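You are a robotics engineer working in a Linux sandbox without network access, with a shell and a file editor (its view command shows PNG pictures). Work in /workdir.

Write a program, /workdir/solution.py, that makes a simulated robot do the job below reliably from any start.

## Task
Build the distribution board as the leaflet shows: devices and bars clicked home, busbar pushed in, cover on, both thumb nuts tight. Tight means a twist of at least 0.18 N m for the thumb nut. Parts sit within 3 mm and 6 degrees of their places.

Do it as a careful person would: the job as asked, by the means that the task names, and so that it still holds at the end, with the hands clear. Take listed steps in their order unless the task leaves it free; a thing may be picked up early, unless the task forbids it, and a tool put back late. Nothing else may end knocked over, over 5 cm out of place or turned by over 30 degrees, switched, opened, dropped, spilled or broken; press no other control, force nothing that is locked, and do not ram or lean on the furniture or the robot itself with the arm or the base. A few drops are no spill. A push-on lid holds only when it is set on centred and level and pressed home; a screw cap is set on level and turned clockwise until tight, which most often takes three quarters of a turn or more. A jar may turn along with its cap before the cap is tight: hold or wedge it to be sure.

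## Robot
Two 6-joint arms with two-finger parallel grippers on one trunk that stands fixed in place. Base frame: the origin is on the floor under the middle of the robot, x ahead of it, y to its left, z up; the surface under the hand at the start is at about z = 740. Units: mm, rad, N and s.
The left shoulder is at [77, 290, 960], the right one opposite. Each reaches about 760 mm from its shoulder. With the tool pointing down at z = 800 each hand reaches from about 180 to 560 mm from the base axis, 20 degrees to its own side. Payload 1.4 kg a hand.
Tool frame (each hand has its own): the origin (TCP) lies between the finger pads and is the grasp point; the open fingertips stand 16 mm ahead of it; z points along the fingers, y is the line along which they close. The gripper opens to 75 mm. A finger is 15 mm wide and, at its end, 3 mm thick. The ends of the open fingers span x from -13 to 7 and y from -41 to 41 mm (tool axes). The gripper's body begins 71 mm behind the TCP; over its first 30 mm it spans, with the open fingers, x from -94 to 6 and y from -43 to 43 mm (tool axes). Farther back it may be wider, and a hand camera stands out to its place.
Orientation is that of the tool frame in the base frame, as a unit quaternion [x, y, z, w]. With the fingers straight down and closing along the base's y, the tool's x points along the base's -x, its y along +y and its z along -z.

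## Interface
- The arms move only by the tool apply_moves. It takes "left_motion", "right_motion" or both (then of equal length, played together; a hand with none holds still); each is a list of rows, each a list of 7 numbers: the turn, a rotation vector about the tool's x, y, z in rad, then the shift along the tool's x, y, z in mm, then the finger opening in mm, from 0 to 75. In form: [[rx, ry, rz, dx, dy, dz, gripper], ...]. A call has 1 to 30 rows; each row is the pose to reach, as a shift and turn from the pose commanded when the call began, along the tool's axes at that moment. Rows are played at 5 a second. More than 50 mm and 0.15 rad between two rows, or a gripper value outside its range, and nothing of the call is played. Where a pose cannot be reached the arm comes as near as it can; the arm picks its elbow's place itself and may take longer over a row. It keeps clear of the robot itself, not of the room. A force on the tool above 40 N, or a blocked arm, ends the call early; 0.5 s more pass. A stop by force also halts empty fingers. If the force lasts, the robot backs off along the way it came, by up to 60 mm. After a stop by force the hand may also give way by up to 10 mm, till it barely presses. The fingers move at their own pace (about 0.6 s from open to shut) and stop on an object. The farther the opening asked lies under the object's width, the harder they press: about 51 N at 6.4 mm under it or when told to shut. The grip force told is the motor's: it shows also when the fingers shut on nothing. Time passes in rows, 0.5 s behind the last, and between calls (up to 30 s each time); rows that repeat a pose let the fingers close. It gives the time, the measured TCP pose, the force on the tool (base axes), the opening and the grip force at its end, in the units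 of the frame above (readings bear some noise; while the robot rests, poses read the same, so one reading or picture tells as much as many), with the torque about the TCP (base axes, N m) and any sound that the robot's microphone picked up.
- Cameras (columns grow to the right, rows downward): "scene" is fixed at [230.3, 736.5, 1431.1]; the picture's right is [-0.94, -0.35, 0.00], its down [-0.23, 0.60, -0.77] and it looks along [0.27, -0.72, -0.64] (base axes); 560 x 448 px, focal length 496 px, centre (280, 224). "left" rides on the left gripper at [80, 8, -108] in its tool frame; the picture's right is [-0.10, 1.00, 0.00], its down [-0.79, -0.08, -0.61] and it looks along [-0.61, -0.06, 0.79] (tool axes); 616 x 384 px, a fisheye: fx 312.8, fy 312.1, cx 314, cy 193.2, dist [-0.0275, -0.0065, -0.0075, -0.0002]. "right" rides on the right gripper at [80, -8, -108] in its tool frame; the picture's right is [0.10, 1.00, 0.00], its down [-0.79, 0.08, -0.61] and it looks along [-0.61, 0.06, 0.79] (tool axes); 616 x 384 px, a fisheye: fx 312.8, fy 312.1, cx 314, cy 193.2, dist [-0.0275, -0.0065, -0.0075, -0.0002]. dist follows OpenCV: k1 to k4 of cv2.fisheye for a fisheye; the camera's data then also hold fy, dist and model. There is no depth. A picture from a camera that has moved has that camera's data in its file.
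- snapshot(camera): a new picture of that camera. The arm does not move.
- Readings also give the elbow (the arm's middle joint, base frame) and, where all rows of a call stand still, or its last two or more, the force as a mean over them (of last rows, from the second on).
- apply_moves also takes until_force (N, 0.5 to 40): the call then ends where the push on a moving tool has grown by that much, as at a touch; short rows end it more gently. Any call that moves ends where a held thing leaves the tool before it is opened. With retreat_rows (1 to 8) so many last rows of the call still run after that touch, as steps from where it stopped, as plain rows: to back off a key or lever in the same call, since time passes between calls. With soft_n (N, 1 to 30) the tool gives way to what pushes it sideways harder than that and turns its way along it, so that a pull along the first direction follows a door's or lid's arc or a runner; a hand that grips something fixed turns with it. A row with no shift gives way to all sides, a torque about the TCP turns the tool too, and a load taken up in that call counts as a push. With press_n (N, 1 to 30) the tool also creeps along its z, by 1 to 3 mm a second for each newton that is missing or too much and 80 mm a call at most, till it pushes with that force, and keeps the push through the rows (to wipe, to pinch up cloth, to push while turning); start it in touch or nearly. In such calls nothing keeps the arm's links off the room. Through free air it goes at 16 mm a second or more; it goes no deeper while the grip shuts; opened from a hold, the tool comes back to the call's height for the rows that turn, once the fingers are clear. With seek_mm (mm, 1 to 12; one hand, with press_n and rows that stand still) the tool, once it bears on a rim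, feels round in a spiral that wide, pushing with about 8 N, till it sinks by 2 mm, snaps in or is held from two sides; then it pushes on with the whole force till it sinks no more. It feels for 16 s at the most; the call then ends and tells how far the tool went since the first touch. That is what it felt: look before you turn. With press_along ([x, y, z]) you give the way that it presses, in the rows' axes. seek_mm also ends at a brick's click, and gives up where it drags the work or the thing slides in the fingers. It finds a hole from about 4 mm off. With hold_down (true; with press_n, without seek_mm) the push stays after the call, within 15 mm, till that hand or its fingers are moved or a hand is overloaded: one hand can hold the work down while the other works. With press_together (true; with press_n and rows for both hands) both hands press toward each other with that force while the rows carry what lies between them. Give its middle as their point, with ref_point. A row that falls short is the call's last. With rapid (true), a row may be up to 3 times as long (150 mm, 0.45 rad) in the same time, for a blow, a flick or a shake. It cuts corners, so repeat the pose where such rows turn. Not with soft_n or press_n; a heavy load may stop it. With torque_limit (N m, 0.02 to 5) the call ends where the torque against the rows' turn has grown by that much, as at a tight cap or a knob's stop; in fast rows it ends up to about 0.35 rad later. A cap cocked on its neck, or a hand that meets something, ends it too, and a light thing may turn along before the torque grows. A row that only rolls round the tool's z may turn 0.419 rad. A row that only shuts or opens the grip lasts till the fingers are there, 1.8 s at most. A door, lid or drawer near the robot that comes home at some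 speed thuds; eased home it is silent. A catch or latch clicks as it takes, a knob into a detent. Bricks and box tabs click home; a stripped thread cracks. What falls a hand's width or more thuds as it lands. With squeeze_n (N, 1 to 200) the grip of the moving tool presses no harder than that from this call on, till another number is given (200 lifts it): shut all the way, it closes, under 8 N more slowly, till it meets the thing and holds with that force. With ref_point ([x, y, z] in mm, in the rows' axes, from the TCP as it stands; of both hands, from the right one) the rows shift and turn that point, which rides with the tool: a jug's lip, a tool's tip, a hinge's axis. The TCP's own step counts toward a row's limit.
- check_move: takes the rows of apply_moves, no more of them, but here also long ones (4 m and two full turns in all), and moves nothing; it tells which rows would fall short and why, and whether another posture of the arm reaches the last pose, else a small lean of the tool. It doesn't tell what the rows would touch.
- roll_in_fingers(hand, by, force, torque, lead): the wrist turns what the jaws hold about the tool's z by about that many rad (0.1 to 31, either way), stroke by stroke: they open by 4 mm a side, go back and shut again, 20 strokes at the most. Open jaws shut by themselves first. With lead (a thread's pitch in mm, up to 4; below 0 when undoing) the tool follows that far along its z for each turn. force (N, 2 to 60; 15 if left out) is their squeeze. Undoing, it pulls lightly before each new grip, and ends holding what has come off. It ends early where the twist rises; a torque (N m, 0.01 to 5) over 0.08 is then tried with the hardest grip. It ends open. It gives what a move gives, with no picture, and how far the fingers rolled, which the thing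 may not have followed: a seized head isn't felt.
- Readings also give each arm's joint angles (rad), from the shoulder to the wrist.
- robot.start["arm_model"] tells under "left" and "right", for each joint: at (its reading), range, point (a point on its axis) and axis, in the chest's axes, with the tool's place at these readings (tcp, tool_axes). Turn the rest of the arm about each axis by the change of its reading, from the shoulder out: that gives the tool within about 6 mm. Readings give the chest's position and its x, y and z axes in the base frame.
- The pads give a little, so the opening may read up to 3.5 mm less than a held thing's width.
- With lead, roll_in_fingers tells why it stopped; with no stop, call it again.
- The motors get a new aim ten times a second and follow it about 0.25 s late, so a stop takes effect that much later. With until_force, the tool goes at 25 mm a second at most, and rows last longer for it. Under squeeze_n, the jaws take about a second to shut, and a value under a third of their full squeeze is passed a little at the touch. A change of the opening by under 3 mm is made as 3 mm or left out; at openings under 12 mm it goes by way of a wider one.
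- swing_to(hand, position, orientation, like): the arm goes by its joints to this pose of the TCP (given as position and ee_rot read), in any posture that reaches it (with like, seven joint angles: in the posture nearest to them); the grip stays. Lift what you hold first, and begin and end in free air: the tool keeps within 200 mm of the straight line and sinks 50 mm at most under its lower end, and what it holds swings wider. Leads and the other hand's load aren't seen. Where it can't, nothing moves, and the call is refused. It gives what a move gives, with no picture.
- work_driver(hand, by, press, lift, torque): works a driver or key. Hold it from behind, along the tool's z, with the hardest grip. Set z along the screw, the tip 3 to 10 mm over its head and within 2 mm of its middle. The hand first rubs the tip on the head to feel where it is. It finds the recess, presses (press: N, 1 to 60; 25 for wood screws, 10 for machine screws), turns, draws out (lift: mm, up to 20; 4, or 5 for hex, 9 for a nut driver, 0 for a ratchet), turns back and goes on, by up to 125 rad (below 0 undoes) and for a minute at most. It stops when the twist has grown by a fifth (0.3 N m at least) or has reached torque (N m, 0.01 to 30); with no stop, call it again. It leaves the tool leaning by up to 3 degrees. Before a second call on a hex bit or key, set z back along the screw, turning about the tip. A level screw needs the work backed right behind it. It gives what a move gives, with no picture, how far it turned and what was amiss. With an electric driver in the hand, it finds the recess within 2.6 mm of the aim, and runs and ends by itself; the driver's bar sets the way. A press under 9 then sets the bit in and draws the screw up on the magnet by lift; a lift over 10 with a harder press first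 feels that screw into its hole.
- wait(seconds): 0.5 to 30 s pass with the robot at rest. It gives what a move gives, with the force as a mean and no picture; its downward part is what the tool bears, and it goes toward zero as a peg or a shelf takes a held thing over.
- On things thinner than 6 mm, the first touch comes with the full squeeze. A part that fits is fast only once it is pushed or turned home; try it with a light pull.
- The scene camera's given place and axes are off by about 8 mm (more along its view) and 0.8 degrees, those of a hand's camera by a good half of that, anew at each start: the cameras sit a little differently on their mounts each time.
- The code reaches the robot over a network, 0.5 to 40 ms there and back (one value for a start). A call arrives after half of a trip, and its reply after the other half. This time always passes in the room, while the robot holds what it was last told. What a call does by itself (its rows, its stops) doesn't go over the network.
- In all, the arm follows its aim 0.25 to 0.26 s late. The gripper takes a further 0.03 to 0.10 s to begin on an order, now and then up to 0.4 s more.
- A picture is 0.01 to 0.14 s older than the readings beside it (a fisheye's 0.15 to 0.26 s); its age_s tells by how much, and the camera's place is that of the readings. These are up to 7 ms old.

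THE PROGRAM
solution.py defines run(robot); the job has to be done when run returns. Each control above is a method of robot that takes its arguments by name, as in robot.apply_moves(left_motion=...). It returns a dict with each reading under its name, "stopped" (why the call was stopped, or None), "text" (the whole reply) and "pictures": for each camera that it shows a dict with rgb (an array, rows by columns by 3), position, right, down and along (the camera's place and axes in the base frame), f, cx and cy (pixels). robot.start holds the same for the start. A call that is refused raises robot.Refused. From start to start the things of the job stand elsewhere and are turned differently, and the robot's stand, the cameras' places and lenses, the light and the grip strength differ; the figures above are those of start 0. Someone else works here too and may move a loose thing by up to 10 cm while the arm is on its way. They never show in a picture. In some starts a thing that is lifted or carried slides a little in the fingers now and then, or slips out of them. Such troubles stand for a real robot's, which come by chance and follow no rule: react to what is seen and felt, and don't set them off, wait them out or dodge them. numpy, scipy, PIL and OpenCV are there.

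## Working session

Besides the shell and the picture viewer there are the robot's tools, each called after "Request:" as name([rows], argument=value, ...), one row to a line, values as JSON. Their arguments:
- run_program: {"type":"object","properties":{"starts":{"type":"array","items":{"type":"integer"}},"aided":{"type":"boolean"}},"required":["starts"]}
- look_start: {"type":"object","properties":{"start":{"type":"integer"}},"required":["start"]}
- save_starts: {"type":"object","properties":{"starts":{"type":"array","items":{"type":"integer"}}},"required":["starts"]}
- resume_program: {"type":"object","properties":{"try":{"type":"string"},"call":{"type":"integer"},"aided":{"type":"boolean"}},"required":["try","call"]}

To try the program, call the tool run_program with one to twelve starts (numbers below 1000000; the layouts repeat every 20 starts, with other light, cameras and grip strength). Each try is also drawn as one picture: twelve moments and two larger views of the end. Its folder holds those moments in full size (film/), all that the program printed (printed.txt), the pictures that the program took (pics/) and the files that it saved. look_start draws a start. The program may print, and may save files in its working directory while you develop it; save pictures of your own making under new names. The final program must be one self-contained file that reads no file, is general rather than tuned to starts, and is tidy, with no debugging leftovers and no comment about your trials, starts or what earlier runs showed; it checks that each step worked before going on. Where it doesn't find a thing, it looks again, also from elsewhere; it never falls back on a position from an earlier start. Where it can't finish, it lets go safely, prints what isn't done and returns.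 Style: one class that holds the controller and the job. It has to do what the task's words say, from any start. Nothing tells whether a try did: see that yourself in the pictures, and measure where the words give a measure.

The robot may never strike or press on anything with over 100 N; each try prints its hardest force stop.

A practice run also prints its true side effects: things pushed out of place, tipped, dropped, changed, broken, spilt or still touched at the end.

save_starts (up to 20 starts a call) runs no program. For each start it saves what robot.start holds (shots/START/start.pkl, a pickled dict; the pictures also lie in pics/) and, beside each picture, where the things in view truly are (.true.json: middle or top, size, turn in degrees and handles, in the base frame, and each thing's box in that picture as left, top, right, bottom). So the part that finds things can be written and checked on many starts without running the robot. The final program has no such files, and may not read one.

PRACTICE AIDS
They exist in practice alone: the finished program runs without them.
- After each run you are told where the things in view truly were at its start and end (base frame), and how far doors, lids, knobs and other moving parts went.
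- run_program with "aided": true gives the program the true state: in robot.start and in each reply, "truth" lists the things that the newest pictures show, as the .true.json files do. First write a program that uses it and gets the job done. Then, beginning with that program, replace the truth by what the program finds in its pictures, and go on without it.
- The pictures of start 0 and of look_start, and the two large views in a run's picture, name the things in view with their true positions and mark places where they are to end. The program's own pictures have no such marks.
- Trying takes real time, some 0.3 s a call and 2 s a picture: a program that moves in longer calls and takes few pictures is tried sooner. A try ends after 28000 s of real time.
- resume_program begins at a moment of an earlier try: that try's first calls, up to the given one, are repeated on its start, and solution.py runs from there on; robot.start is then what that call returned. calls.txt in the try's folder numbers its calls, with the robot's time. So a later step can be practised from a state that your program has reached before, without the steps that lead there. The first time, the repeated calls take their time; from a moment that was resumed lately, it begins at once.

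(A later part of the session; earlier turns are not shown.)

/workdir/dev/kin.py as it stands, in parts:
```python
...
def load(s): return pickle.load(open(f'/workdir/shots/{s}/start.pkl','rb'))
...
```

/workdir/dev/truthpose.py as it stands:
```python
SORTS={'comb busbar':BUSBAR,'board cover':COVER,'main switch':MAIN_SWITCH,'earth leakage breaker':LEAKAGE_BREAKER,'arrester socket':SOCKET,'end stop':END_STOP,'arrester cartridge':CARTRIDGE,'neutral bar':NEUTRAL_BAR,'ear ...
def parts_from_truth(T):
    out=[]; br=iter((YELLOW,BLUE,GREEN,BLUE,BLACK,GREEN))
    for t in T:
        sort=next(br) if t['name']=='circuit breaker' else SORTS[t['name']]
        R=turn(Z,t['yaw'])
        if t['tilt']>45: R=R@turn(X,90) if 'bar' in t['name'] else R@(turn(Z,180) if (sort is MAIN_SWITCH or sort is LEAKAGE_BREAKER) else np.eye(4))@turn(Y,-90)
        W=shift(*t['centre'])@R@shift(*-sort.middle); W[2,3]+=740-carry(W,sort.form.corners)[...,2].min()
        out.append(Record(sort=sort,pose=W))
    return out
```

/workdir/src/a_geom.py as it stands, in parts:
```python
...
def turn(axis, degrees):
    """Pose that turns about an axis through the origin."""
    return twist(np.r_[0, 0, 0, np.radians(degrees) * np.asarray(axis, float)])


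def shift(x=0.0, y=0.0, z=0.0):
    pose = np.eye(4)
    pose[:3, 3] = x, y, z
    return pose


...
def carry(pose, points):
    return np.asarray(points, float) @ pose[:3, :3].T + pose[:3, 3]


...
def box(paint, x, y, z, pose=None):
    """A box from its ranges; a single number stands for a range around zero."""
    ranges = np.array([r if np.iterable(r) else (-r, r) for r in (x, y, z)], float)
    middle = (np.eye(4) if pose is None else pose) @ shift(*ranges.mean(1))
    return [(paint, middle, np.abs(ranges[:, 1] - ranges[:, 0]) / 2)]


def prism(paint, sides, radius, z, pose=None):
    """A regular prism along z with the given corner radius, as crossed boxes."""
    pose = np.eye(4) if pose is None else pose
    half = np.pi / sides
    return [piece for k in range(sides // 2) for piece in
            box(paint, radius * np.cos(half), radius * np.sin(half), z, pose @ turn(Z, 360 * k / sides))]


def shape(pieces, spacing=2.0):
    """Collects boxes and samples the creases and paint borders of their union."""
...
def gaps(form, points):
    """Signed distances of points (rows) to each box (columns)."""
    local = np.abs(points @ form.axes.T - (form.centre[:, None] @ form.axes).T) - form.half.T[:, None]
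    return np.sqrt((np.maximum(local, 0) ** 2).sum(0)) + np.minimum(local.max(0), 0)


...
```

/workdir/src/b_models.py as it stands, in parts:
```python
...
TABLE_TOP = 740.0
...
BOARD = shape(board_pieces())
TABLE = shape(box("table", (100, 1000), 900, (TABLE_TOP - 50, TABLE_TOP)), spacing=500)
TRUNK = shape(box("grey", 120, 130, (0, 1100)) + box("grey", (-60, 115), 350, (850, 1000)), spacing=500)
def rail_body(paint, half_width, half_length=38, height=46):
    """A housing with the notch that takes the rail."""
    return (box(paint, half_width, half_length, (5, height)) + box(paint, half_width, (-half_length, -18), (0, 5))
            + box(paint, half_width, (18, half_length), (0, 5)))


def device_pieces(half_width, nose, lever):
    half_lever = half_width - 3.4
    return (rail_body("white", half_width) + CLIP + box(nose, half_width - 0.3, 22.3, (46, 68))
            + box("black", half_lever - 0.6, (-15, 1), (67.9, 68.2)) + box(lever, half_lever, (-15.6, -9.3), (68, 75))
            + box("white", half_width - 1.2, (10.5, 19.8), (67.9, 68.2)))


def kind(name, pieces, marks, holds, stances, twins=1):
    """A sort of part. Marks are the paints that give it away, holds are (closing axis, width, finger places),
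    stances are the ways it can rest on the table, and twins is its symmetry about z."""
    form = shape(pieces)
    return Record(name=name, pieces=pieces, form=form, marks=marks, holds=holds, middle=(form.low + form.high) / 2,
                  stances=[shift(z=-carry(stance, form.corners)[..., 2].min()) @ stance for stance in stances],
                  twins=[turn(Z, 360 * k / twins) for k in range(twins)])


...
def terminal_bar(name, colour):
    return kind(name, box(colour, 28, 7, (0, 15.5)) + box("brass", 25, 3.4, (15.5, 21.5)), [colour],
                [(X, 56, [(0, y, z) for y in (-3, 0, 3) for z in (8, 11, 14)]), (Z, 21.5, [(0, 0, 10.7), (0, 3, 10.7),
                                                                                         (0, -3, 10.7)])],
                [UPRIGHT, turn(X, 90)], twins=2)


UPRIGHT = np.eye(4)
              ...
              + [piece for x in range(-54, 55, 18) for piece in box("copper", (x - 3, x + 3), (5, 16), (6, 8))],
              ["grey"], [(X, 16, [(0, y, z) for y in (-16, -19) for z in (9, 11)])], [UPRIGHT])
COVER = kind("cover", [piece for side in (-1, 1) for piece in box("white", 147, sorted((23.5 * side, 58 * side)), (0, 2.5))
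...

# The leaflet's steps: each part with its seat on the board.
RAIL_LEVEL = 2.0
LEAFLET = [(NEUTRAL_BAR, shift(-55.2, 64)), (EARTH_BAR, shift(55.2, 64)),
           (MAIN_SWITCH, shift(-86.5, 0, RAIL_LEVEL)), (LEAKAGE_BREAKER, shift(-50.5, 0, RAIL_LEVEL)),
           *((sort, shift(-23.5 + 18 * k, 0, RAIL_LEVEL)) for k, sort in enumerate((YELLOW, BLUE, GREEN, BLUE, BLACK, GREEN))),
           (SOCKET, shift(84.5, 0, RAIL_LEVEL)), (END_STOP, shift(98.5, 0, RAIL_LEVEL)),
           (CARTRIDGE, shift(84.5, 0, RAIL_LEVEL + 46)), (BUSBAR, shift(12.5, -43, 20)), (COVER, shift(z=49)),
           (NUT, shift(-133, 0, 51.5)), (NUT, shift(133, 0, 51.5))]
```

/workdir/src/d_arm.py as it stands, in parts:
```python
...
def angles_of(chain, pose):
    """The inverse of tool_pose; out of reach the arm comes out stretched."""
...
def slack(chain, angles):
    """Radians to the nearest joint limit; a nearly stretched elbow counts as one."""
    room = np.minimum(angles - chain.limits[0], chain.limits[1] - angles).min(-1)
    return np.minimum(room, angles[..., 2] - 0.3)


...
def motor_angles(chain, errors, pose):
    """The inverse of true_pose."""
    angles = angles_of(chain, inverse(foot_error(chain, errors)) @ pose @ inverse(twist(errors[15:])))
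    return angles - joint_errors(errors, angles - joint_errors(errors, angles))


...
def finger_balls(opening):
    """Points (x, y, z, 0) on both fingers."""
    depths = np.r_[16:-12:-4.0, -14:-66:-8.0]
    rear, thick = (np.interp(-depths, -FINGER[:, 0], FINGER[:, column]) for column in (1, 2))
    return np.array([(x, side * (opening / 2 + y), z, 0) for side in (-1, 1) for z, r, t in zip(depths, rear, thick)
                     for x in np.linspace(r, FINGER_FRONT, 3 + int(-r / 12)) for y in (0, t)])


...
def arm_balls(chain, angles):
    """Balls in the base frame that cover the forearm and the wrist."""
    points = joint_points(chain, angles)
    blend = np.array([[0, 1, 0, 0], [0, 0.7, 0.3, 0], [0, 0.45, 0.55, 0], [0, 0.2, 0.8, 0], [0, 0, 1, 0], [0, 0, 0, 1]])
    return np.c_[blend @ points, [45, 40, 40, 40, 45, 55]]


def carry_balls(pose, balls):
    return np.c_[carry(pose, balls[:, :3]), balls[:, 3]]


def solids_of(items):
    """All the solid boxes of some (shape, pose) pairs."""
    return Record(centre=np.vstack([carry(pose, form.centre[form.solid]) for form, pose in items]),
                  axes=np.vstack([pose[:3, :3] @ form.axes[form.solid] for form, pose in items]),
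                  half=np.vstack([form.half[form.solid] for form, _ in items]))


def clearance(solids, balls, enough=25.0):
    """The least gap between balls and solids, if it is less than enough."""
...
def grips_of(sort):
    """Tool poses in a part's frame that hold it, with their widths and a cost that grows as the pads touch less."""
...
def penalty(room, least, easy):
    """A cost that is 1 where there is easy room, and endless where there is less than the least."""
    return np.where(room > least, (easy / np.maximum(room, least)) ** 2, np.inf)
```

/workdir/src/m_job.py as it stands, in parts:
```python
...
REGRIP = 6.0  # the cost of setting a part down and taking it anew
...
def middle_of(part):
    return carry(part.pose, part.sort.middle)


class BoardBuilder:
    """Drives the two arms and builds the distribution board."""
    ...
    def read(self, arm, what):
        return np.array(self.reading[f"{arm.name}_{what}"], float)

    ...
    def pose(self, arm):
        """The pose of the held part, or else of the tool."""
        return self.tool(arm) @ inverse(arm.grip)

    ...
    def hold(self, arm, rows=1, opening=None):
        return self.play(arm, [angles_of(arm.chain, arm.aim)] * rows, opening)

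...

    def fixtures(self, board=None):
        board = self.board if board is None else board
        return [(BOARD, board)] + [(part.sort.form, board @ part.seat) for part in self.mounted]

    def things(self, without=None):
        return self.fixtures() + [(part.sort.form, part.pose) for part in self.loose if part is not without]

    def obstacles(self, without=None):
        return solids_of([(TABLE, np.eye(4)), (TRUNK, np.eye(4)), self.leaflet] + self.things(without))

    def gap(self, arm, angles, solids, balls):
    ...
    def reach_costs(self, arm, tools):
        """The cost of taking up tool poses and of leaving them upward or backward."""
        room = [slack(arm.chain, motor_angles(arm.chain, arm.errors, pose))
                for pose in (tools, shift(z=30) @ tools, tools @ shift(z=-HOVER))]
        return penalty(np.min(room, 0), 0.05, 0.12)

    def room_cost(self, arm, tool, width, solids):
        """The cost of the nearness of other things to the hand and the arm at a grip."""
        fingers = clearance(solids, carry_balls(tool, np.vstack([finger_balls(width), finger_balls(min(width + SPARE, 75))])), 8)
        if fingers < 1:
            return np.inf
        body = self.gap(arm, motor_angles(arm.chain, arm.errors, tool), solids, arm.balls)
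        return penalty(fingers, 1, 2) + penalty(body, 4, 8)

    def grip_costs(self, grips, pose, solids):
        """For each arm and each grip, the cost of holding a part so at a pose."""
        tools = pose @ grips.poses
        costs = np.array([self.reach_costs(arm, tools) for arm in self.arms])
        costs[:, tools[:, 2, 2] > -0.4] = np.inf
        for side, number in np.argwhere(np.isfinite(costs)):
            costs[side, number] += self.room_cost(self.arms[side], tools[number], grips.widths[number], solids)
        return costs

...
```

```bash
cd /workdir && python - <<'EOF'
p='/workdir/src/b_models.py'; s=open(p).read()
s=s.replace("for z in (8, 11, 14)])","for z in (8, 11, 14, 17)])")
s=s.replace("""[(X, 16, [(0, y, z) for y in (-16, -19) for z in (9, 11)])], [UPRIGHT])""","""[(X, 16, [(0, y, z) for y in (-16, -19) for z in (9, 11, 13)]), (Y, 29, [(0, -9.5, 17)])], [UPRIGHT])""")
s=s.replace("return Record(name=name, pieces=pieces,","return Record(name=name, grips=None, pieces=pieces,")
open(p,'w').write(s)
p='/workdir/src/m_job.py'; s=open(p).read()
a=s.index('    def grip_costs('); 
s=s[:a]+'''    def table_cost(self, tool, width):
        """Like room_cost, on a bare table."""
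        fingers, body = ((balls[:, :3] @ tool[2, :3] - balls[:, 3]).min() + tool[2, 3] - TABLE_TOP
                         for balls in (finger_balls(width), self.arms[0].balls))
        return penalty(min(fingers, 8), 1, 2) + penalty(min(body, 25), 4, 8)

    def grip_costs(self, sort, pose, solids):
        """For each arm and each grip, the cost of holding a part so at a pose."""
        sort.grips = sort.grips or grips_of(sort)
        tools = pose @ sort.grips.poses
        costs = np.array([self.reach_costs(arm, tools) for arm in self.arms])
        costs[:, tools[:, 2, 2] > -0.4] = np.inf
        for side, number in np.argwhere(np.isfinite(costs)):
            costs[side, number] += self.room_cost(self.arms[side], tools[number], sort.grips.widths[number], solids)
        return costs

    def free_places(self, part, shunned):
        """Poses on the table, well clear of all else, in which a part may be set down, and the rough cost of each grip there."""
        sort, grips = part.sort, part.sort.grips
        radius = np.linalg.norm(sort.form.high - sort.form.low) / 2
        spots = np.array(list(itertools.product(range(280, 620, 20), range(-500, 501, 20), [TABLE_TOP + 4])), float)
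        room = gaps(solids_of([self.leaflet] + self.things(without=part)), spots).min(1)
        for other in shunned:
            room = np.minimum(room, np.linalg.norm(spots - middle_of(other), axis=1) - 100)
        merit = np.where(room > radius + 12, np.minimum(room - radius, 70) - 0.06 * np.abs(spots[:, 1]), -np.inf)
        chosen = []
        while np.isfinite(merit.max()) and len(chosen) < 14:
            chosen.append(spots[merit.argmax()])
            merit[np.linalg.norm(spots - chosen[-1], axis=1) < 75] = -np.inf
        sites = np.array([shift(x, y, TABLE_TOP) @ turn(Z, yaw) for x, y, _ in chosen for yaw in range(0, 360, 20)])
        places, costs = [], []
        for stance in sort.stances:
            if chosen and (stance[2, 2] > 0.9 or stance[2, :3] @ part.pose[2, :3] > 0.9):
                stance = shift(*-carry(stance, sort.middle)[:2]) @ stance
                bare = np.array([self.table_cost(sites[0] @ stance @ pose, width) for pose, width in zip(grips.poses, grips.widths)])
                usable = np.isfinite(bare) & ((stance @ grips.poses)[:, 2, 2] < -0.4)
                tools = sites[:, None] @ (stance @ grips.poses[usable] @ shift(z=-15))
                places.append(sites @ stance)
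                costs.append(np.full((len(sites), 2, len(bare)), np.inf))
                for side, arm in enumerate(self.arms):
                    room = slack(arm.chain, angles_of(arm.chain, tools) - arm.errors[:6])
                    costs[-1][:, side, usable] = penalty(room, 0.15, 0.2) + bare[usable]
        return (np.concatenate(places), np.concatenate(costs)) if chosen else ([], [])

    def plan(self, part, seat, aside=False, shunned=()):
        """The next move that brings a part toward its seat: an arm, a grip and maybe a place to set it down on the way."""
        sort, solids = part.sort, self.obstacles(without=part)
        first = self.grip_costs(sort, part.pose, solids) + sort.grips.costs
        grips, twins = sort.grips, [seat @ twin for twin in sort.twins]
        lasts = np.array([self.grip_costs(sort, self.board @ twin, self.obstacles(part, self.mounted_before(sort, seat)))
                          for twin in twins])
        last = lasts.min(0) + 2 * (1 + grips.poses[:, 2, 2])

        def move(costs, place=None):
            side, number = np.unravel_index(costs.argmin(), costs.shape)
            return Record(arm=self.arms[side], grip=grips.poses[number], width=grips.widths[number], place=place,
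                          seat=twins[lasts[:, side, number].argmin()], cost=costs.min(), taking=first[side, number])

        direct = move(first + last + (np.inf if aside else 0))
        if direct.cost <= first.min() + last.min() + REGRIP:
            return direct
        places, between = self.free_places(part, shunned)
        checked = set()
        for _ in range(300 if len(places) else 0):
            resting = (between + last + grips.costs).min((1, 2)) + REGRIP
            onward = np.minimum(last, (between + resting[:, None, None]).min(0)) + grips.costs
            totals = first + between + (between + onward).min((1, 2))[:, None, None] + REGRIP
            if totals.min() >= direct.cost:
                break
            chosen = np.unravel_index(totals.argmin(), totals.shape)
            spot = chosen[0]
            unchecked = {chosen, (spot, *np.unravel_index((between[spot] + onward).argmin(), first.shape))} - checked
            if not unchecked:
                return move(totals[spot], places[spot])
            for _, side, number in unchecked:
                arm, tool = self.arms[side], places[spot] @ grips.poses[number]
                exact = self.reach_costs(arm, tool) + self.room_cost(arm, tool, grips.widths[number], solids)
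                if exact > between[spot, side, number] + 1:
                    alike = (grips.poses[:, :3, :3] * grips.poses[number, :3, :3]).sum((1, 2)) > 2.95
                    between[spot, side, alike] = np.maximum(between[spot, side, alike], exact)
                between[spot, side, number] = exact
            checked |= unchecked
        return direct

    def mounted_before(self, sort, seat):
        """The parts that the board holds when it is a seat's turn."""
        count = [step[1] is seat for step in LEAFLET].index(True)
        return self.mounted + [Record(sort=sort, seat=seat) for sort, seat in LEAFLET[len(self.mounted):count]]

    def in_the_way(self, part):
        """The loose parts that must go for a part to be taken most easily."""
        costs = self.grip_costs(part.sort, part.pose, solids_of(self.furniture() + self.fixtures())) + part.sort.grips.costs
        near = [(other, solids_of([(other.sort.form, other.pose)])) for other in self.loose
                if other is not part and np.linalg.norm(middle_of(other) - middle_of(part)) < 280]
        best = Record(cost=np.inf, parts=[])
        for side, number in np.transpose(np.unravel_index(costs.argsort(None), costs.shape)):
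            if costs[side, number] >= best.cost:
                break
            tool, width = part.pose @ part.sort.grips.poses[number], part.sort.grips.widths[number]
            parts = [other for other, solids in near if self.room_cost(self.arms[side], tool, width, solids) > 2.5]
            best = min(best, Record(cost=costs[side, number] + 2 * REGRIP * len(parts), parts=parts), key=lambda way: way.cost)
        return best.parts
'''
s=s.replace('''    def fixtures(self, board=None):
        board = self.board if board is None else board
        return [(BOARD, board)] + [(part.sort.form, board @ part.seat) for part in self.mounted]

    def things(self, without=None):
        return self.fixtures() + [(part.sort.form, part.pose) for part in self.loose if part is not without]

    def obstacles(self, without=None):
        return solids_of([(TABLE, np.eye(4)), (TRUNK, np.eye(4)), self.leaflet] + self.things(without))
''','''    def furniture(self):
        return [(TABLE, np.eye(4)), (TRUNK, np.eye(4)), self.leaflet]

    def fixtures(self, mounted=None):
        return [(BOARD, self.board)] + [(part.sort.form, self.board @ part.seat) for part in mounted or self.mounted]

    def things(self, without=None, mounted=None):
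        return self.fixtures(mounted) + [(part.sort.form, part.pose) for part in self.loose if part is not without]

    def obstacles(self, without=None, mounted=None):
        return solids_of(self.furniture() + self.things(without, mounted))
''')
open(p,'w').write(s)
EOF
cat > dev/plantest.py <<'EOF'
import time,sys
exec(open('/workdir/dev/lib.py').read()); exec(open('/workdir/dev/truthpose.py').read())
BoardBuilder.log=lambda *a:None
def seat_of(b,p): return [seat for sort,seat in LEAFLET[len(b.mounted):] if sort is p.sort][0]
def advance(b,p,seat,aside=False,shunned=()):
    m=b.plan(p,seat,aside,shunned)
    if not m.taking<8 and len(shunned)<2:
        w=[o for o in b.in_the_way(p) if not any(o is s for s in shunned)]
        if w:
            txt,ok=advance(b,w[0],seat_of(b,w[0]),True,(*shunned,p))
            if ok is not None: return ' {%s%s}'%(w[0].sort.name[:6],txt),False
    if not np.isfinite(m.cost): return ' NONE@%s'%middle_of(p)[:2].round(),None
    lean=lambda P:np.degrees(np.arccos(-(P@m.grip)[2,2]))
    txt=' %s%.0f[%.0f>%.0f]'%(m.arm.name[0],m.cost,lean(p.pose),lean(b.board@m.seat if m.place is None else m.place))
    if m.place is not None: p.pose=m.place
    return txt,m.place is None
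for s in map(int,sys.argv[1:]):
    st=pickle.load(open(f'/workdir/shots/{s}/start.pkl','rb')); b=BoardBuilder(Record(start=st))
    T=json.load(open(f'/workdir/shots/{s}/pics/000_scene.true.json'))['things']; b.loose=parts_from_truth(T)
    B=json.load(open('/workdir/tmp/boards.json'))[str(s)]; b.board=shift(B[0],B[1],748)@turn(Z,B[2])
    b.leaflet=(shape(box("white",(0,150),150,(0,330)),500),shift(B[0]+205,B[1],740)@turn(Y,25))
    out=[]; t=time.time()
    for p in list(b.loose):
        seat=seat_of(b,p)
        c=b.grip_costs(p.sort,p.pose,solids_of(b.furniture()+b.fixtures(b.mounted_before(p.sort,seat))))
        if c.min()>4:
            txt='EARLY %s %.0f'%(p.sort.name[:8],c.min())
            for k in range(3):
                old=p.pose; x,ok=advance(b,p,seat,True); txt+=x
                if ok is None or p.pose is not old: break
            out.append(txt)
    for sort,seat in LEAFLET:
        c=[p for p in b.loose if p.sort is sort]
        if not c: continue
        p=c[0]; txt=sort.name[:5]+':'
        for k in range(6):
            x,ok=advance(b,p,seat); txt+=x
            if ok is not False: break
        b.loose=[q for q in b.loose if q is not p]; p.seat=seat; b.mounted.append(p); out.append(txt)
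    print(s,'|'.join(out),'%.0fs'%(time.time()-t),flush=True)
EOF
(python dev/plantest.py 0 1 2 3 4 > tmp/p1.txt 2>&1 &  python dev/plantest.py 5 6 7 8 9 > tmp/p2.txt 2>&1; wait); cat tmp/p1.txt tmp/p2.txt
```

```text
0 EARLY busbar inf NONE@[634.  -9.]|EARLY earth ba inf NONE@[624. 142.]|neutr: r25[0>0] l17[0>0] l9[40>50]|earth: NONE@[624. 142.]|main : l14[10>10] l8[40>50] l1[25>25]|earth: r2[40>50]|yello: l9[55>55] r1[25>25]|blue : l6[35>35]|green: r1[30>30]|blue : l8[10>10] r1[25>25]|black: r1[25>25]|green: l7[15>15] r1[0>0]|arres: r3[25>65]|end s: r6[35>55]|arres: r4[35>55]|busba: NONE@[634.  -9.]|cover: NONE@[ 593. -426.]|thumb: r17[0>0] l6[0>0] 10s
1 EARLY main swi inf NONE@[684. 323.]|EARLY earth le inf NONE@[590. 214.]|EARLY blue bre inf NONE@[639.  74.]|EARLY neutral  inf NONE@[613. -71.]|neutr: NONE@[613. -71.]|earth: NONE@[399. 212.]|main : NONE@[684. 323.]|earth: NONE@[590. 214.]|yello: l1[25>25]|blue : NONE@[639.  74.]|green: r2[50>50]|blue : l5[35>35]|black: l6[35>35]|green: l8[0>0] r1[45>45]|arres: r2[45>45]|end s: r5[45>45]|arres: r4[35>55]|busba: l1[15>15]|cover: r1[10>10]|thumb: r16[0>0] l5[0>0] 5s
2 EARLY busbar inf r13[30>30]|EARLY earth le inf NONE@[655. 172.]|EARLY blue bre inf NONE@[561. 171.]|EARLY neutral  inf NONE@[ 705. -264.]|EARLY thumb nu inf NONE@[ 625. -195.]|neutr: NONE@[ 705. -264.]|earth: NONE@[226. 147.]|main : l8[5>5] r1[35>55]|earth: NONE@[655. 172.]|yello: l1[25>25]|blue : NONE@[561. 171.]|green: l2[30>30]|blue : l5[35>35]|black: l5[35>35]|green: l8[20>20] r1[35>35]|arres: r2[40>50]|end s: r14[5>5] r5[40>50]|arres: r3[35>55]|busba: r1[15>15]|cover: r1[10>10]|thumb: NONE@[ 625. -195.] 7s
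3 EARLY busbar inf r9[30>30]|EARLY cover inf NONE@[ 622. -460.]|EARLY blue bre inf NONE@[638.  31.]|EARLY green br inf NONE@[596. 200.]|EARLY earth ba inf NONE@[643. 133.]|neutr: r26[0>0] l18[10>10] l9[40>50]|earth: NONE@[643. 133.]|main : r6[50>40]|earth: l7[40>50] r1[25>25]|yello: l3[30>30]|blue : NONE@[638.  31.]|green: l8[15>15] r1[25>25]|blue : l8[5>5] r1[25>25]|black: r1[45>45]|green: NONE@[596. 200.]|arres: l9[15>15] r2[40>50]|end s: r15[20>20] r4[40>50]|arres: r4[35>55]|busba: r1[15>15]|cover: NONE@[ 622. -460.]|thumb: r16[0>0] l5[0>0] 8s
4 EARLY busbar inf r10[35>35]|EARLY yellow b inf NONE@[598. 172.]|EARLY neutral  inf NONE@[ 645. -289.]|EARLY earth ba inf NONE@[616. 225.]|EARLY thumb nu inf NONE@[ 560. -243.]|neutr: NONE@[ 645. -289.]|earth: NONE@[616. 225.]|main : r8[10>10] r1[40>50]|earth: l7[40>50] r1[20>20]|yello: NONE@[598. 172.]|blue : l6[35>35]|green: l8[15>15] r1[25>25]|blue : r2[45>45]|black: r1[35>35]|green: r1[40>40]|arres: r3[30>60]|end s: r6[45>45]|arres: r4[25>65]|busba: r2[15>15]|cover: r1[10>10]|thumb: NONE@[ 560. -243.] 6s
5 EARLY green br inf NONE@[621. 207.]|EARLY arrester inf NONE@[ 716. -308.]|EARLY neutral  inf NONE@[633. 107.]|EARLY earth ba inf NONE@[627. 283.]|EARLY thumb nu inf NONE@[ 633. -180.]|neutr: NONE@[633. 107.]|earth: NONE@[627. 283.]|main : l9[10>10] r1[40>50]|earth: l7[35>55] r1[20>20]|yello: l5[35>35]|blue : r2[35>35]|green: r2[30>30]|blue : l8[25>25] r1[25>25]|black: r2[50>50]|green: NONE@[621. 207.]|arres: NONE@[ 716. -308.]|end s: r4[40>50]|arres: r4[35>55]|busba: l2[30>30]|cover: r1[10>10]|thumb: NONE@[ 633. -180.] 8s
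6 EARLY busbar inf r10[35>35]|EARLY cover inf NONE@[ 632. -418.]|EARLY earth le inf NONE@[666. 278.]|EARLY neutral  inf NONE@[ 608. -245.]|EARLY thumb nu inf NONE@[ 686. -286.]|neutr: NONE@[ 608. -245.]|earth: NONE@[470. 190.]|main : l9[10>10] r2[35>55]|earth: NONE@[666. 278.]|yello: l2[25>25]|blue : l9[15>15] r1[30>30]|green: r2[45>45]|blue : l5[35>35]|black: r2[50>50]|green: r4[60>60]|arres: r2[35>55]|end s: r12[5>5] r4[40>50]|arres: r11[0>0] r4[35>55]|busba: r2[15>15]|cover: NONE@[ 632. -418.]|thumb: NONE@[ 686. -286.] 7s
7 EARLY busbar inf l10[40>40]|EARLY neutral  inf NONE@[ 649. -145.]|EARLY thumb nu inf NONE@[ 498. -158.]|neutr: NONE@[ 649. -145.]|earth: NONE@[328. 111.]|main : r7[35>55] l1[10>10]|earth: l7[35>55] l1[10>10]|yello: l8[30>30] l1[15>15]|blue : l1[20>20]|green: l1[25>25]|blue : l1[25>25]|black: r1[40>40]|green: r4[65>65]|arres: r2[30>60]|end s: r5[45>45]|arres: r4[35>55]|busba: l2[15>15]|cover: r8[20>20] r1[15>15]|thumb: NONE@[ 498. -158.] 6s
8 EARLY busbar inf NONE@[ 626. -170.]|EARLY earth ba inf NONE@[621.  -2.]|neutr: r17[0>0] l10[40>50]|earth: NONE@[621.  -2.]|main : l8[30>30] r1[40>50]|earth: l8[35>55] r1[30>30]|yello: l8[20>20] r1[25>25]|blue : l2[30>30]|green: r1[40>40]|blue : l5[35>35]|black: l5[35>35]|green: l8[25>25] r1[40>40]|arres: r3[25>65]|end s: r7[40>50]|arres: r4[30>60]|busba: NONE@[ 626. -170.]|cover: r8[15>15] r1[5>5]|thumb: r16[0>0] l5[0>0] 7s
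9 EARLY busbar inf r10[40>40]|EARLY arrester inf NONE@[ 737. -283.]|EARLY earth ba inf NONE@[652. 310.]|neutr: r17[0>0] l10[40>50]|earth: NONE@[652. 310.]|main : l1[15>15]|earth: l1[35>35]|yello: l3[25>25]|blue : l2[30>30]|green: r2[45>45]|blue : l5[35>35]|black: r5[65>65]|green: l8[0>0] r1[40>40]|arres: r2[35>55]|end s: r12[5>5] r4[40>50]|arres: NONE@[ 737. -283.]|busba: r2[15>15]|cover: r7[0>0] r1[5>5]|thumb: r16[0>0] l5[0>0] 7s
```

```bash
cd /workdir && cat > tmp/t.py <<'EOF'
exec(open('/workdir/dev/lib.py').read()); exec(open('/workdir/dev/truthpose.py').read())
s=2
st=pickle.load(open(f'/workdir/shots/{s}/start.pkl','rb')); b=BoardBuilder(Record(start=st))
T=json.load(open(f'/workdir/shots/{s}/pics/000_scene.true.json'))['things']; b.loose=parts_from_truth(T)
B=json.load(open('/workdir/tmp/boards.json'))[str(s)]; b.board=shift(B[0],B[1],748)@turn(Z,B[2])
b.leaflet=(shape(box("white",(0,150),150,(0,330)),500),shift(B[0]+205,B[1],740)@turn(Y,25))
for a in b.arms: print(a.chain)
p=b.loose[5]; g=grips_of(p.sort); arm=b.arms[1]; print(middle_of(p))
t=p.pose@g.poses; k=np.flatnonzero((t[:,2,2]<-0.99))
print(motor_angles(arm.chain,arm.errors,t[k])); print(b.reach_costs(arm,t[k]))
EOF
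python tmp/t.py
```

```text
namespace(foot=array([  60. , -300. ,  960.1]), lead=np.float64(20.014244927051315), links=array([264.01, 252.27,  73.94]), wrist=array([ -44.05,    0.07, -166.39]), limits=array([[-2.58, -1.54, -0.21, -1.3 , -1.54, -2.06],
       [ 3.02,  2.06,  2.81,  1.78,  1.54,  2.06]]))
namespace(foot=array([ 60. , 300. , 960.1]), lead=np.float64(19.982242116439284), links=array([263.98, 252.23,  73.98]), wrist=array([ -43.97,    0.04, -166.37]), limits=array([[-3.02, -1.54, -0.21, -1.3 , -1.54, -2.06],
       [ 2.58,  2.06,  2.81,  1.78,  1.54,  2.06]]))
[561.  171.  777.5]
[[-0.29  1.21  0.36  1.56 -0.09  1.45]
 [-0.13  1.19  0.43  1.52 -0.09 -1.52]
 [-0.32  1.25  0.31  1.59  0.    1.42]
 [-0.16  1.19  0.43  1.53  0.   -1.55]
 [-0.35  1.3   0.23  1.64  0.09  1.39]
 [-0.19  1.18  0.42  1.54  0.09 -1.58]
 [-0.3   1.22  0.35  1.56 -0.09  1.45]
 [-0.13  1.19  0.43  1.52 -0.09 -1.53]
 [-0.33  1.25  0.3   1.59  0.    1.42]
 [-0.16  1.19  0.43  1.53  0.   -1.56]
 [-0.36  1.31  0.21  1.65  0.09  1.39]
 [-0.19  1.19  0.41  1.54  0.09 -1.59]
 [-0.3   1.22  0.34  1.56 -0.09  1.44]
 [-0.14  1.19  0.43  1.52 -0.09 -1.54]
 [-0.33  1.26  0.28  1.6   0.    1.41]
 [-0.17  1.18  0.43  1.53  0.   -1.57]
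 [-0.36  1.32  0.18  1.66  0.09  1.38]
 [-0.2   1.19  0.41  1.54  0.09 -1.6 ]
 [-0.31  1.22  0.34  1.57 -0.09  1.43]
 [-0.15  1.19  0.43  1.52 -0.09 -1.54]
 [-0.34  1.26  0.27  1.61  0.    1.41]
 [-0.17  1.18  0.43  1.53  0.   -1.57]
 [-0.37  1.33  0.16  1.67  0.09  1.38]
 [-0.2   1.19  0.41  1.55  0.09 -1.6 ]
 [-0.32  1.23  0.33  1.57 -0.09  1.43]
 [-0.15  1.19  0.44  1.52 -0.09 -1.55]
 [-0.35  1.27  0.26  1.61  0.    1.4 ]
 [-0.18  1.18  0.43  1.53  0.   -1.58]
 [-0.37  1.35  0.12  1.69  0.09  1.37]
 [-0.21  1.19  0.41  1.55  0.09 -1.61]]
[inf inf inf inf inf inf inf inf inf inf inf inf inf inf inf inf inf inf inf inf inf inf inf inf inf inf inf inf inf inf]
```

```bash
cd /workdir && python - <<'EOF'
p='/workdir/src/b_models.py'; s=open(p).read()
a=s.index('def kind('); b=s.index("# The leaflet's steps")
s=s[:a]+'''def hold(axis, width, x=(0,), y=(0,), z=(0,)):
    """A way to take a part: the line along which the fingers close, the width there, and places for the pads."""
    return axis, width, list(itertools.product(x, y, z))


def kind(name, pieces, marks, holds, stances, twins=1):
    """A sort of part. Marks are the paints that give it away, stances are the ways it can rest on the table,
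    and twins is its symmetry about z."""
    form = shape(pieces)
    return Record(name=name, grips=None, pieces=pieces, form=form, marks=marks, holds=holds, middle=(form.low + form.high) / 2,
                  stances=[shift(z=-carry(stance, form.corners)[..., 2].min()) @ stance for stance in stances],
                  twins=[turn(Z, 360 * k / twins) for k in range(twins)])


def housing_holds(half_width):
    return [hold(X, 2 * half_width, y=(-24, 0, 24), z=(34,)), hold(Z, 46, (-4, 0, 4), (-33, 33), (23,))]


def device(name, half_width, nose, lever, marks, extra=()):
    holds = [hold(Y, 44.6, x=np.arange(-6.0, 6.1, 3) * (half_width // 8), z=(59.5,)), hold(X, 2 * half_width, z=(56,))]
    return kind(name, device_pieces(half_width, nose, lever) + list(extra), marks, holds + housing_holds(half_width), ON_RAIL)


def breaker(colour):
    return device(colour + " breaker", 8.8, colour, "grey" if colour == "black" else "black", [colour])


def terminal_bar(name, colour):
    return kind(name, box(colour, 28, 7, (0, 15.5)) + box("brass", 25, 3.4, (15.5, 21.5)), [colour],
                [hold(X, 56, y=(-3, 0, 3), z=(8, 11, 14, 17)), hold(Z, 21.5, (-12, 0, 12), (-2, 2), (10.7,)),
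                 hold(Y, 14, z=(11, 15))], [UPRIGHT, turn(X, 90)], twins=2)


UPRIGHT = np.eye(4)
ON_RAIL = [UPRIGHT, turn(Y, -90), turn(Y, 90)]
CLIP = box("yellow", 5, (-39.6, -38), (0, 3))

MAIN_SWITCH = device("main switch", 17.7, "red", "red", ["red"])
LEAKAGE_BREAKER = device("earth leakage breaker", 17.7, "white", "blue", ["white"],
                         box("orange", (5, 14), (3, 9), (68, 70.3)))
YELLOW, BLUE, GREEN, BLACK = (breaker(colour) for colour in ("yellow", "blue", "green", "black"))
NEUTRAL_BAR, EARTH_BAR = terminal_bar("neutral bar", "blue"), terminal_bar("earth bar", "green")
SOCKET = kind("arrester socket", rail_body("white", 8.8) + CLIP
              + [piece for side in (-1, 1) for piece in box("grey", 8.8, sorted((17.8 * side, 22 * side)), (46, 62))
                 + box("grey", sorted((7 * side, 8.8 * side)), 17.8, (46, 54.5))],
              ["white"], [hold(Y, 44, x=(-6, -3, 0, 3, 6), z=(57, 59))] + housing_holds(8.8), ON_RAIL)
END_STOP = kind("end stop", rail_body("brown", 4.9, 26, 34), ["brown"],
                [hold(Y, 52, x=(-8, -5, -2, 0, 2, 5, 8), z=(17, 25)), hold(Z, 29, (2, 5), z=(19.5,)), hold(X, 9.8, z=(22,))],
                ON_RAIL[:2], twins=2)
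CARTRIDGE = kind("arrester cartridge", box("orange", 6.3, 17, (0, 32)) + box("green", 3.5, 7, (31.9, 32.2)), ["orange"],
                 [hold(Y, 34, x=(-6, -3, 0, 3, 6), z=(16, 26, 29)), hold(Z, 32, x=(0, 3), z=(16,)), hold(X, 12.6, z=(20, 24))],
                 ON_RAIL[:2], twins=2)
BUSBAR = kind("busbar", box("grey", 63, 5, (0, 14)) + box("grey", 8, (-24, -5), (0, 14))
              + [piece for x in range(-54, 55, 18) for piece in box("copper", (x - 3, x + 3), (5, 16), (6, 8))],
              ["grey"], [hold(X, 16, y=(-16, -19), z=(9, 11, 13)), hold(Y, 29, y=(-9.5,), z=(17,))], [UPRIGHT])
COVER = kind("cover", [piece for side in (-1, 1) for piece in box("white", 147, sorted((23.5 * side, 58 * side)), (0, 2.5))
                       + box("white", sorted((105 * side, 147 * side)), 23.5, (0, 2.5))
                       + box("slate", 23, sorted((42.5 * side, 53.5 * side)), (2.5, 22.5))
                       + box("yellow", sorted((28 * side, 143 * side)), (-55, -45), (2.4, 2.6))],
             ["white"], [hold(Y, 11, y=(-48, 48), z=(14,)), hold(X, 46, y=(-48, 48), z=(14,))], [UPRIGHT])
NUT = kind("thumb nut", prism("black", 12, 13.1, (1.5, 12.5)) + prism("black", 6, 6, (0, 1.5)), ["black"],
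           [hold(turn(Z, angle)[:3, 1], 25.3, z=(9.5,)) for angle in range(0, 180, 30)], [UPRIGHT], twins=12)

'''+s[b:]
open(p,'w').write(s)
EOF
(python dev/plantest.py 0 1 2 3 4 > tmp/p1.txt 2>&1 &  python dev/plantest.py 5 6 7 8 9 > tmp/p2.txt 2>&1; wait); cat tmp/p1.txt tmp/p2.txt
```

```text
0 EARLY busbar inf NONE@[634.  -9.]|EARLY earth ba inf NONE@[624. 142.]|neutr: r25[0>0] l17[0>0] l9[40>50]|earth: NONE@[624. 142.]|main : l10[35>35] r2[30>60]|earth: r2[40>50]|yello: l7[40>40] r1[25>25]|blue : l6[35>35]|green: r1[30>30]|blue : l7[15>15] r1[25>25]|black: r1[25>25]|green: l7[15>15] r1[0>0]|arres: r3[25>65]|end s: r6[35>55]|arres: r4[40>50]|busba: NONE@[634.  -9.]|cover: r9[45>45] l1[30>30]|thumb: r5[35>35] 14s
1 EARLY neutral  6 r34[30>30]|neutr: l17[0>0] l9[40>50]|earth: NONE@[399. 212.]|main : l9[35>35] r2[40>50]|earth: l7[20>20] l1[25>25]|yello: l1[25>25]|blue : l8[30>30] r1[35>35]|green: r2[50>50]|blue : l5[35>35]|black: l6[35>35]|green: l8[15>15] r1[45>45]|arres: r2[45>45]|end s: r5[45>45]|arres: r4[35>55]|busba: l1[15>15]|cover: r1[10>10]|thumb: r11[0>0] l2[0>0] 9s
2 EARLY busbar inf r13[30>30]|EARLY neutral  inf NONE@[ 705. -264.]|neutr: NONE@[ 705. -264.]|earth: NONE@[226. 147.]|main : l8[5>5] r1[35>55]|earth: {blue b l7[25>25]} l14[35>35] l7[40>50] l1[20>20]|yello: l1[25>25]|blue : r1[25>25]|green: l2[30>30]|blue : l5[35>35]|black: l5[35>35]|green: l8[10>10] r1[35>35]|arres: r2[40>50]|end s: r14[5>5] r5[40>50]|arres: r4[40>50]|busba: r1[15>15]|cover: r1[10>10]|thumb: r13[35>35] l2[0>0] 10s
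3 EARLY busbar inf r9[30>30]|EARLY blue bre inf NONE@[638.  31.]|EARLY earth ba inf NONE@[643. 133.]|neutr: r26[0>0] l18[10>10] l9[40>50]|earth: NONE@[643. 133.]|main : r6[50>40]|earth: l7[40>50] r1[25>25]|yello: l3[30>30]|blue : NONE@[638.  31.]|green: l8[10>10] r1[25>25]|blue : l8[10>10] r1[25>25]|black: r1[45>45]|green: l8[25>25] r1[30>30]|arres: r9[5>5] r2[40>50]|end s: r15[20>20] r4[40>50]|arres: r4[35>55]|busba: r1[15>15]|cover: r1[30>30]|thumb: r10[40>40] 11s
4 EARLY busbar inf r10[35>35]|EARLY neutral  inf NONE@[ 645. -289.]|EARLY earth ba inf NONE@[616. 225.]|EARLY thumb nu inf NONE@[ 560. -243.]|neutr: NONE@[ 645. -289.]|earth: NONE@[616. 225.]|main : r8[5>5] r1[40>50]|earth: l7[40>50] r1[20>20]|yello: l8[20>20] r1[25>25]|blue : l6[35>35]|green: l7[10>10] r1[25>25]|blue : r2[45>45]|black: r1[35>35]|green: r1[40>40]|arres: r3[30>60]|end s: r6[45>45]|arres: r4[25>65]|busba: r2[15>15]|cover: r1[10>10]|thumb: NONE@[ 560. -243.] 9s
5 EARLY arrester inf NONE@[ 716. -308.]|EARLY neutral  inf NONE@[633. 107.]|EARLY earth ba inf NONE@[627. 283.]|EARLY thumb nu inf NONE@[ 633. -180.]|neutr: NONE@[633. 107.]|earth: NONE@[627. 283.]|main : l8[5>5] r1[40>50]|earth: l7[35>55] r1[20>20]|yello: l5[35>35]|blue : r2[35>35]|green: r2[30>30]|blue : l7[10>10] r1[25>25]|black: r2[50>50]|green: l8[30>30] r1[25>25]|arres: NONE@[ 716. -308.]|end s: r4[40>50]|arres: r4[35>55]|busba: l2[30>30]|cover: r1[10>10]|thumb: NONE@[ 633. -180.] 14s
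6 EARLY busbar inf r10[35>35]|EARLY neutral  inf NONE@[ 608. -245.]|EARLY thumb nu inf NONE@[ 686. -286.]|neutr: NONE@[ 608. -245.]|earth: NONE@[470. 190.]|main : l9[10>10] r2[35>55]|earth: {blue b l8[20>20]} l9[45>45] r2[45>45]|yello: l2[25>25]|blue : r1[30>30]|green: r2[45>45]|blue : l5[35>35]|black: r2[50>50]|green: r4[60>60]|arres: r2[35>55]|end s: r12[5>5] r4[40>50]|arres: r11[0>0] r4[35>55]|busba: r2[15>15]|cover: r8[30>30] r1[10>10]|thumb: NONE@[ 686. -286.] 9s
7 EARLY busbar inf l10[40>40]|EARLY neutral  inf NONE@[ 649. -145.]|neutr: NONE@[ 649. -145.]|earth: NONE@[328. 111.]|main : r7[35>55] l1[10>10]|earth: l7[35>55] l1[10>10]|yello: l7[20>20] l1[20>20]|blue : l1[20>20]|green: l1[25>25]|blue : l1[25>25]|black: r1[40>40]|green: r4[65>65]|arres: r2[30>60]|end s: r5[45>45]|arres: r4[35>55]|busba: l2[15>15]|cover: r8[25>25] r1[15>15]|thumb: r11[0>0] l2[0>0] 8s
8 EARLY busbar inf NONE@[ 626. -170.]|EARLY earth ba inf NONE@[621.  -2.]|neutr: r17[0>0] l10[40>50]|earth: NONE@[621.  -2.]|main : l8[30>30] r1[40>50]|earth: l8[35>55] r1[30>30]|yello: l8[40>40] r1[25>25]|blue : l2[30>30]|green: r1[40>40]|blue : l5[35>35]|black: l5[35>35]|green: l8[15>15] r1[35>35]|arres: r3[25>65]|end s: r7[40>50]|arres: r4[25>65]|busba: NONE@[ 626. -170.]|cover: r8[20>20] r1[10>10]|thumb: r11[0>0] l2[0>0] 11s
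9 EARLY busbar inf r10[40>40]|EARLY arrester inf NONE@[ 737. -283.]|EARLY earth ba inf NONE@[652. 310.]|neutr: r17[0>0] l10[40>50]|earth: NONE@[652. 310.]|main : l1[15>15]|earth: l1[35>35]|yello: l3[25>25]|blue : l2[30>30]|green: r2[45>45]|blue : l5[35>35]|black: r5[65>65]|green: l8[10>10] r1[40>40]|arres: r2[35>55]|end s: r12[5>5] r4[40>50]|arres: NONE@[ 737. -283.]|busba: r2[15>15]|cover: r6[5>5]|thumb: l3[0>0] 9s
```

```bash
cd /workdir && cat > dev/why.py <<'EOF'
import sys
exec(open('/workdir/dev/lib.py').read()); exec(open('/workdir/dev/truthpose.py').read())
s=int(sys.argv[1])
st=pickle.load(open(f'/workdir/shots/{s}/start.pkl','rb')); b=BoardBuilder(Record(start=st))
T=json.load(open(f'/workdir/shots/{s}/pics/000_scene.true.json'))['things']; b.loose=parts_from_truth(T)
B=json.load(open('/workdir/tmp/boards.json'))[str(s)]; b.board=shift(B[0],B[1],748)@turn(Z,B[2])
b.leaflet=(shape(box("white",(0,150),150,(0,330)),500),shift(B[0]+205,B[1],740)@turn(Y,25))
p=[p for p in b.loose if p.sort.name.startswith(sys.argv[2])][0]; g=grips_of(p.sort); P=p.pose
if len(sys.argv)>3: P=b.board@[seat for sort,seat in LEAFLET if sort is p.sort][0]
print(P[:3,3],P[:3,:3].T)
so=solids_of(b.furniture()+b.fixtures())
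for arm in b.arms:
    t=P@g.poses; r=b.reach_costs(arm,t); k=np.flatnonzero(np.isfinite(r)&(t[:,2,2]<-0.4)); print(arm.name,len(k))
    rows=[]
    for n in k:
        q=motor_angles(arm.chain,arm.errors,t[n])
        rows.append((min(clearance(so,carry_balls(t[n],finger_balls(g.widths[n]+d))) for d in (0,10)),clearance(so,carry_balls(t[n],arm.balls)),clearance(so,arm_balls(arm.chain,q)),g.widths[n],np.degrees(np.arccos(-t[n,2,2])),r[n],g.costs[n],*t[n,:3,0]))
    for row in sorted(rows,key=lambda r:-min(r[0],r[1]/4,r[2]/4))[:5]: print(np.array(row))
EOF
python dev/why.py 4 thumb; python dev/why.py 6 neutral; python dev/why.py 7 "earth bar" m
```

```text
[ 560. -243.  740.] [[ 0.97  0.24  0.  ]
 [-0.24  0.97  0.  ]
 [ 0.    0.    1.  ]]
right 109
[ 0.39 25.   25.   25.3  15.    0.22  1.    0.23 -0.94 -0.26]
[-0.08 25.   25.   25.3  20.    0.45  0.92  0.23 -0.91 -0.34]
[-0.09 25.   25.   25.3  15.    0.07  1.   -0.27 -0.93 -0.26]
[-0.19 25.   25.   25.3  10.    0.11  0.92 -0.27 -0.95 -0.17]
[-0.19 23.6  25.   25.3  10.    0.15  0.92  0.24 -0.96 -0.17]
left 0
[ 608.19 -234.25  747.  ] [[ 1.   -0.02  0.  ]
 [ 0.    0.    1.  ]
 [-0.02 -1.    0.  ]]
right 62
[ 0.3  25.   25.   21.5  15.    0.42  1.   -0.97  0.02 -0.26]
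[-0.14 25.   25.   21.5  20.    0.07  1.   -0.94  0.02 -0.34]
[-0.14 25.   25.   21.5  20.    0.13  1.   -0.94  0.02 -0.34]
[-0.14 25.   25.   21.5  20.    0.57  1.   -0.94  0.02 -0.34]
[-0.51 25.   25.   21.5  25.    0.03  0.92 -0.91  0.02 -0.42]
left 0
[562.25 -32.79 748.  ] [[-0.01 -1.    0.  ]
 [ 1.   -0.01  0.  ]
 [ 0.    0.    1.  ]]
right 142
[ 3.99 25.   25.   56.   25.    0.18  2.78 -0.91  0.01 -0.42]
[ 3.99 25.   25.   56.   25.    0.24  1.73 -0.91  0.01 -0.42]
[ 3.99 25.   25.   56.   25.    0.33  2.44 -0.91  0.01 -0.42]
[ 3.73 18.89 25.   14.   20.    0.7   0.61  0.01  0.94  0.34]
[ 3.69 25.   25.   56.   30.    0.06  3.19 -0.87  0.   -0.5 ]
left 92
[ 3.46 23.02 25.   56.   35.    0.2   2.44 -0.82  0.   -0.57]
[ 3.46 22.72 25.   56.   35.    0.25  1.56 -0.82  0.   -0.57]
[ 3.46 22.62 25.   56.   35.    0.35  2.16 -0.82  0.   -0.57]
[ 3.32 11.23 25.   56.   40.    0.06  2.44 -0.77  0.   -0.64]
[ 3.32 10.5  25.   56.   40.    0.07  1.56 -0.77  0.   -0.64]
```

```bash
cd /workdir && python - <<'EOF'
p='/workdir/src/b_models.py'; s=open(p).read()
s=s.replace("[hold(X, 56, y=(-3, 0, 3), z=(8, 11, 14, 17)), hold(Z, 21.5, (-12, 0, 12), (-2, 2), (10.7,)),","[hold(X, 56, y=(-5, -2.5, 0, 2.5, 5), z=(8, 12, 16)), hold(Z, 21.5, (-12, 0, 12), (-5, -3, 3, 5), (10.7,)),")
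s=s.replace("25.3, z=(9.5,))","25.3, z=(9.5, 11.5))")
s=s.replace("hold(Z, 29, (2, 5), z=(19.5,))","hold(Z, 29, (5, 7), z=(19.5,))").replace("hold(Z, 32, x=(0, 3), z=(16,))","hold(Z, 32, x=(-5, -3, 3, 5), z=(16,))")
s=s.replace("hold(Z, 46, (-4, 0, 4), (-33, 33), (23,))","hold(Z, 46, np.array([-4, 0, 4]) * (half_width // 8), (-33, 33), (23,))")
open(p,'w').write(s)
EOF
(python dev/plantest.py 0 1 2 3 4 > tmp/p1.txt 2>&1 &  python dev/plantest.py 5 6 7 8 9 > tmp/p2.txt 2>&1; wait); cat tmp/p1.txt tmp/p2.txt | tr '|' '\n' | grep -E "^[0-9]|EARLY|NONE|neutr|\{|[0-9]s$|earth:.*[0-9]{2}\["
```

```text
0 EARLY busbar inf NONE@[634.  -9.]
neutr: r24[5>5] r16[45>45] r2[25>25]
earth: {green  l8[20>20]} {green  r8[55>55]} l24[25>25] r16[45>45] r1[15>15]
busba: NONE@[634.  -9.]
thumb: r4[40>40] 22s
1 neutr: r25[35>35] r17[45>45] l3[30>30]
earth: r17[45>45] r2[20>20]
thumb: l5[30>30] 12s
2 EARLY busbar inf r13[30>30]
neutr: r28[45>45] r17[45>45] r3[35>35]
earth: l23[5>5] r16[45>45] r2[15>15]
earth: l10[25>25] r3[30>60]
thumb: r5[30>30] 16s
3 EARLY busbar inf r9[30>30]
EARLY blue bre inf NONE@[638.  31.]
neutr: r24[0>0] r16[45>45] r2[30>30]
earth: {green  l8[35>35]} l28[30>30] l23[45>45] l9[0>0] r1[15>15]
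blue : NONE@[638.  31.]
thumb: r4[25>25] 17s
4 EARLY busbar inf r10[35>35]
EARLY thumb nu 4 r14[5>5]
neutr: r26[25>25] l17[45>45] l3[35>35]
earth: l25[20>20] l23[45>45] l8[0>0] r1[15>15]
thumb: l3[10>10] 16s
5 EARLY arrester inf NONE@[ 716. -308.]
neutr: {blue b l7[10>10]} l25[35>35] r16[45>45] r2[25>25]
earth: l24[25>25] r16[45>45] r2[15>15]
arres: NONE@[ 716. -308.]
thumb: r6[30>30] 20s
6 EARLY busbar inf r10[35>35]
neutr: r26[20>20] r17[45>45] l3[35>35]
earth: l23[5>5] r16[45>45] r2[15>15]
earth: {blue b l8[20>20]} l9[45>45] r2[45>45]
thumb: r6[35>35] 16s
7 EARLY busbar inf l10[40>40]
neutr: r28[40>40] l16[45>45] l2[15>15]
earth: l23[0>0] r16[45>45] r2[25>25]
thumb: r7[40>40] 15s
8 EARLY busbar inf NONE@[ 626. -170.]
EARLY earth ba 5 r29[40>40]
neutr: r24[5>5] l17[45>45] l3[30>30]
earth: r16[45>45] r2[15>15]
busba: NONE@[ 626. -170.]
thumb: r5[30>30] 15s
9 EARLY busbar inf r10[40>40]
EARLY arrester inf NONE@[ 737. -283.]
neutr: r24[5>5] l17[45>45] l3[30>30]
earth: {green  l9[20>20]} l26[25>25] r16[45>45] r2[25>25]
arres: NONE@[ 737. -283.]
thumb: l2[0>0] 14s
```

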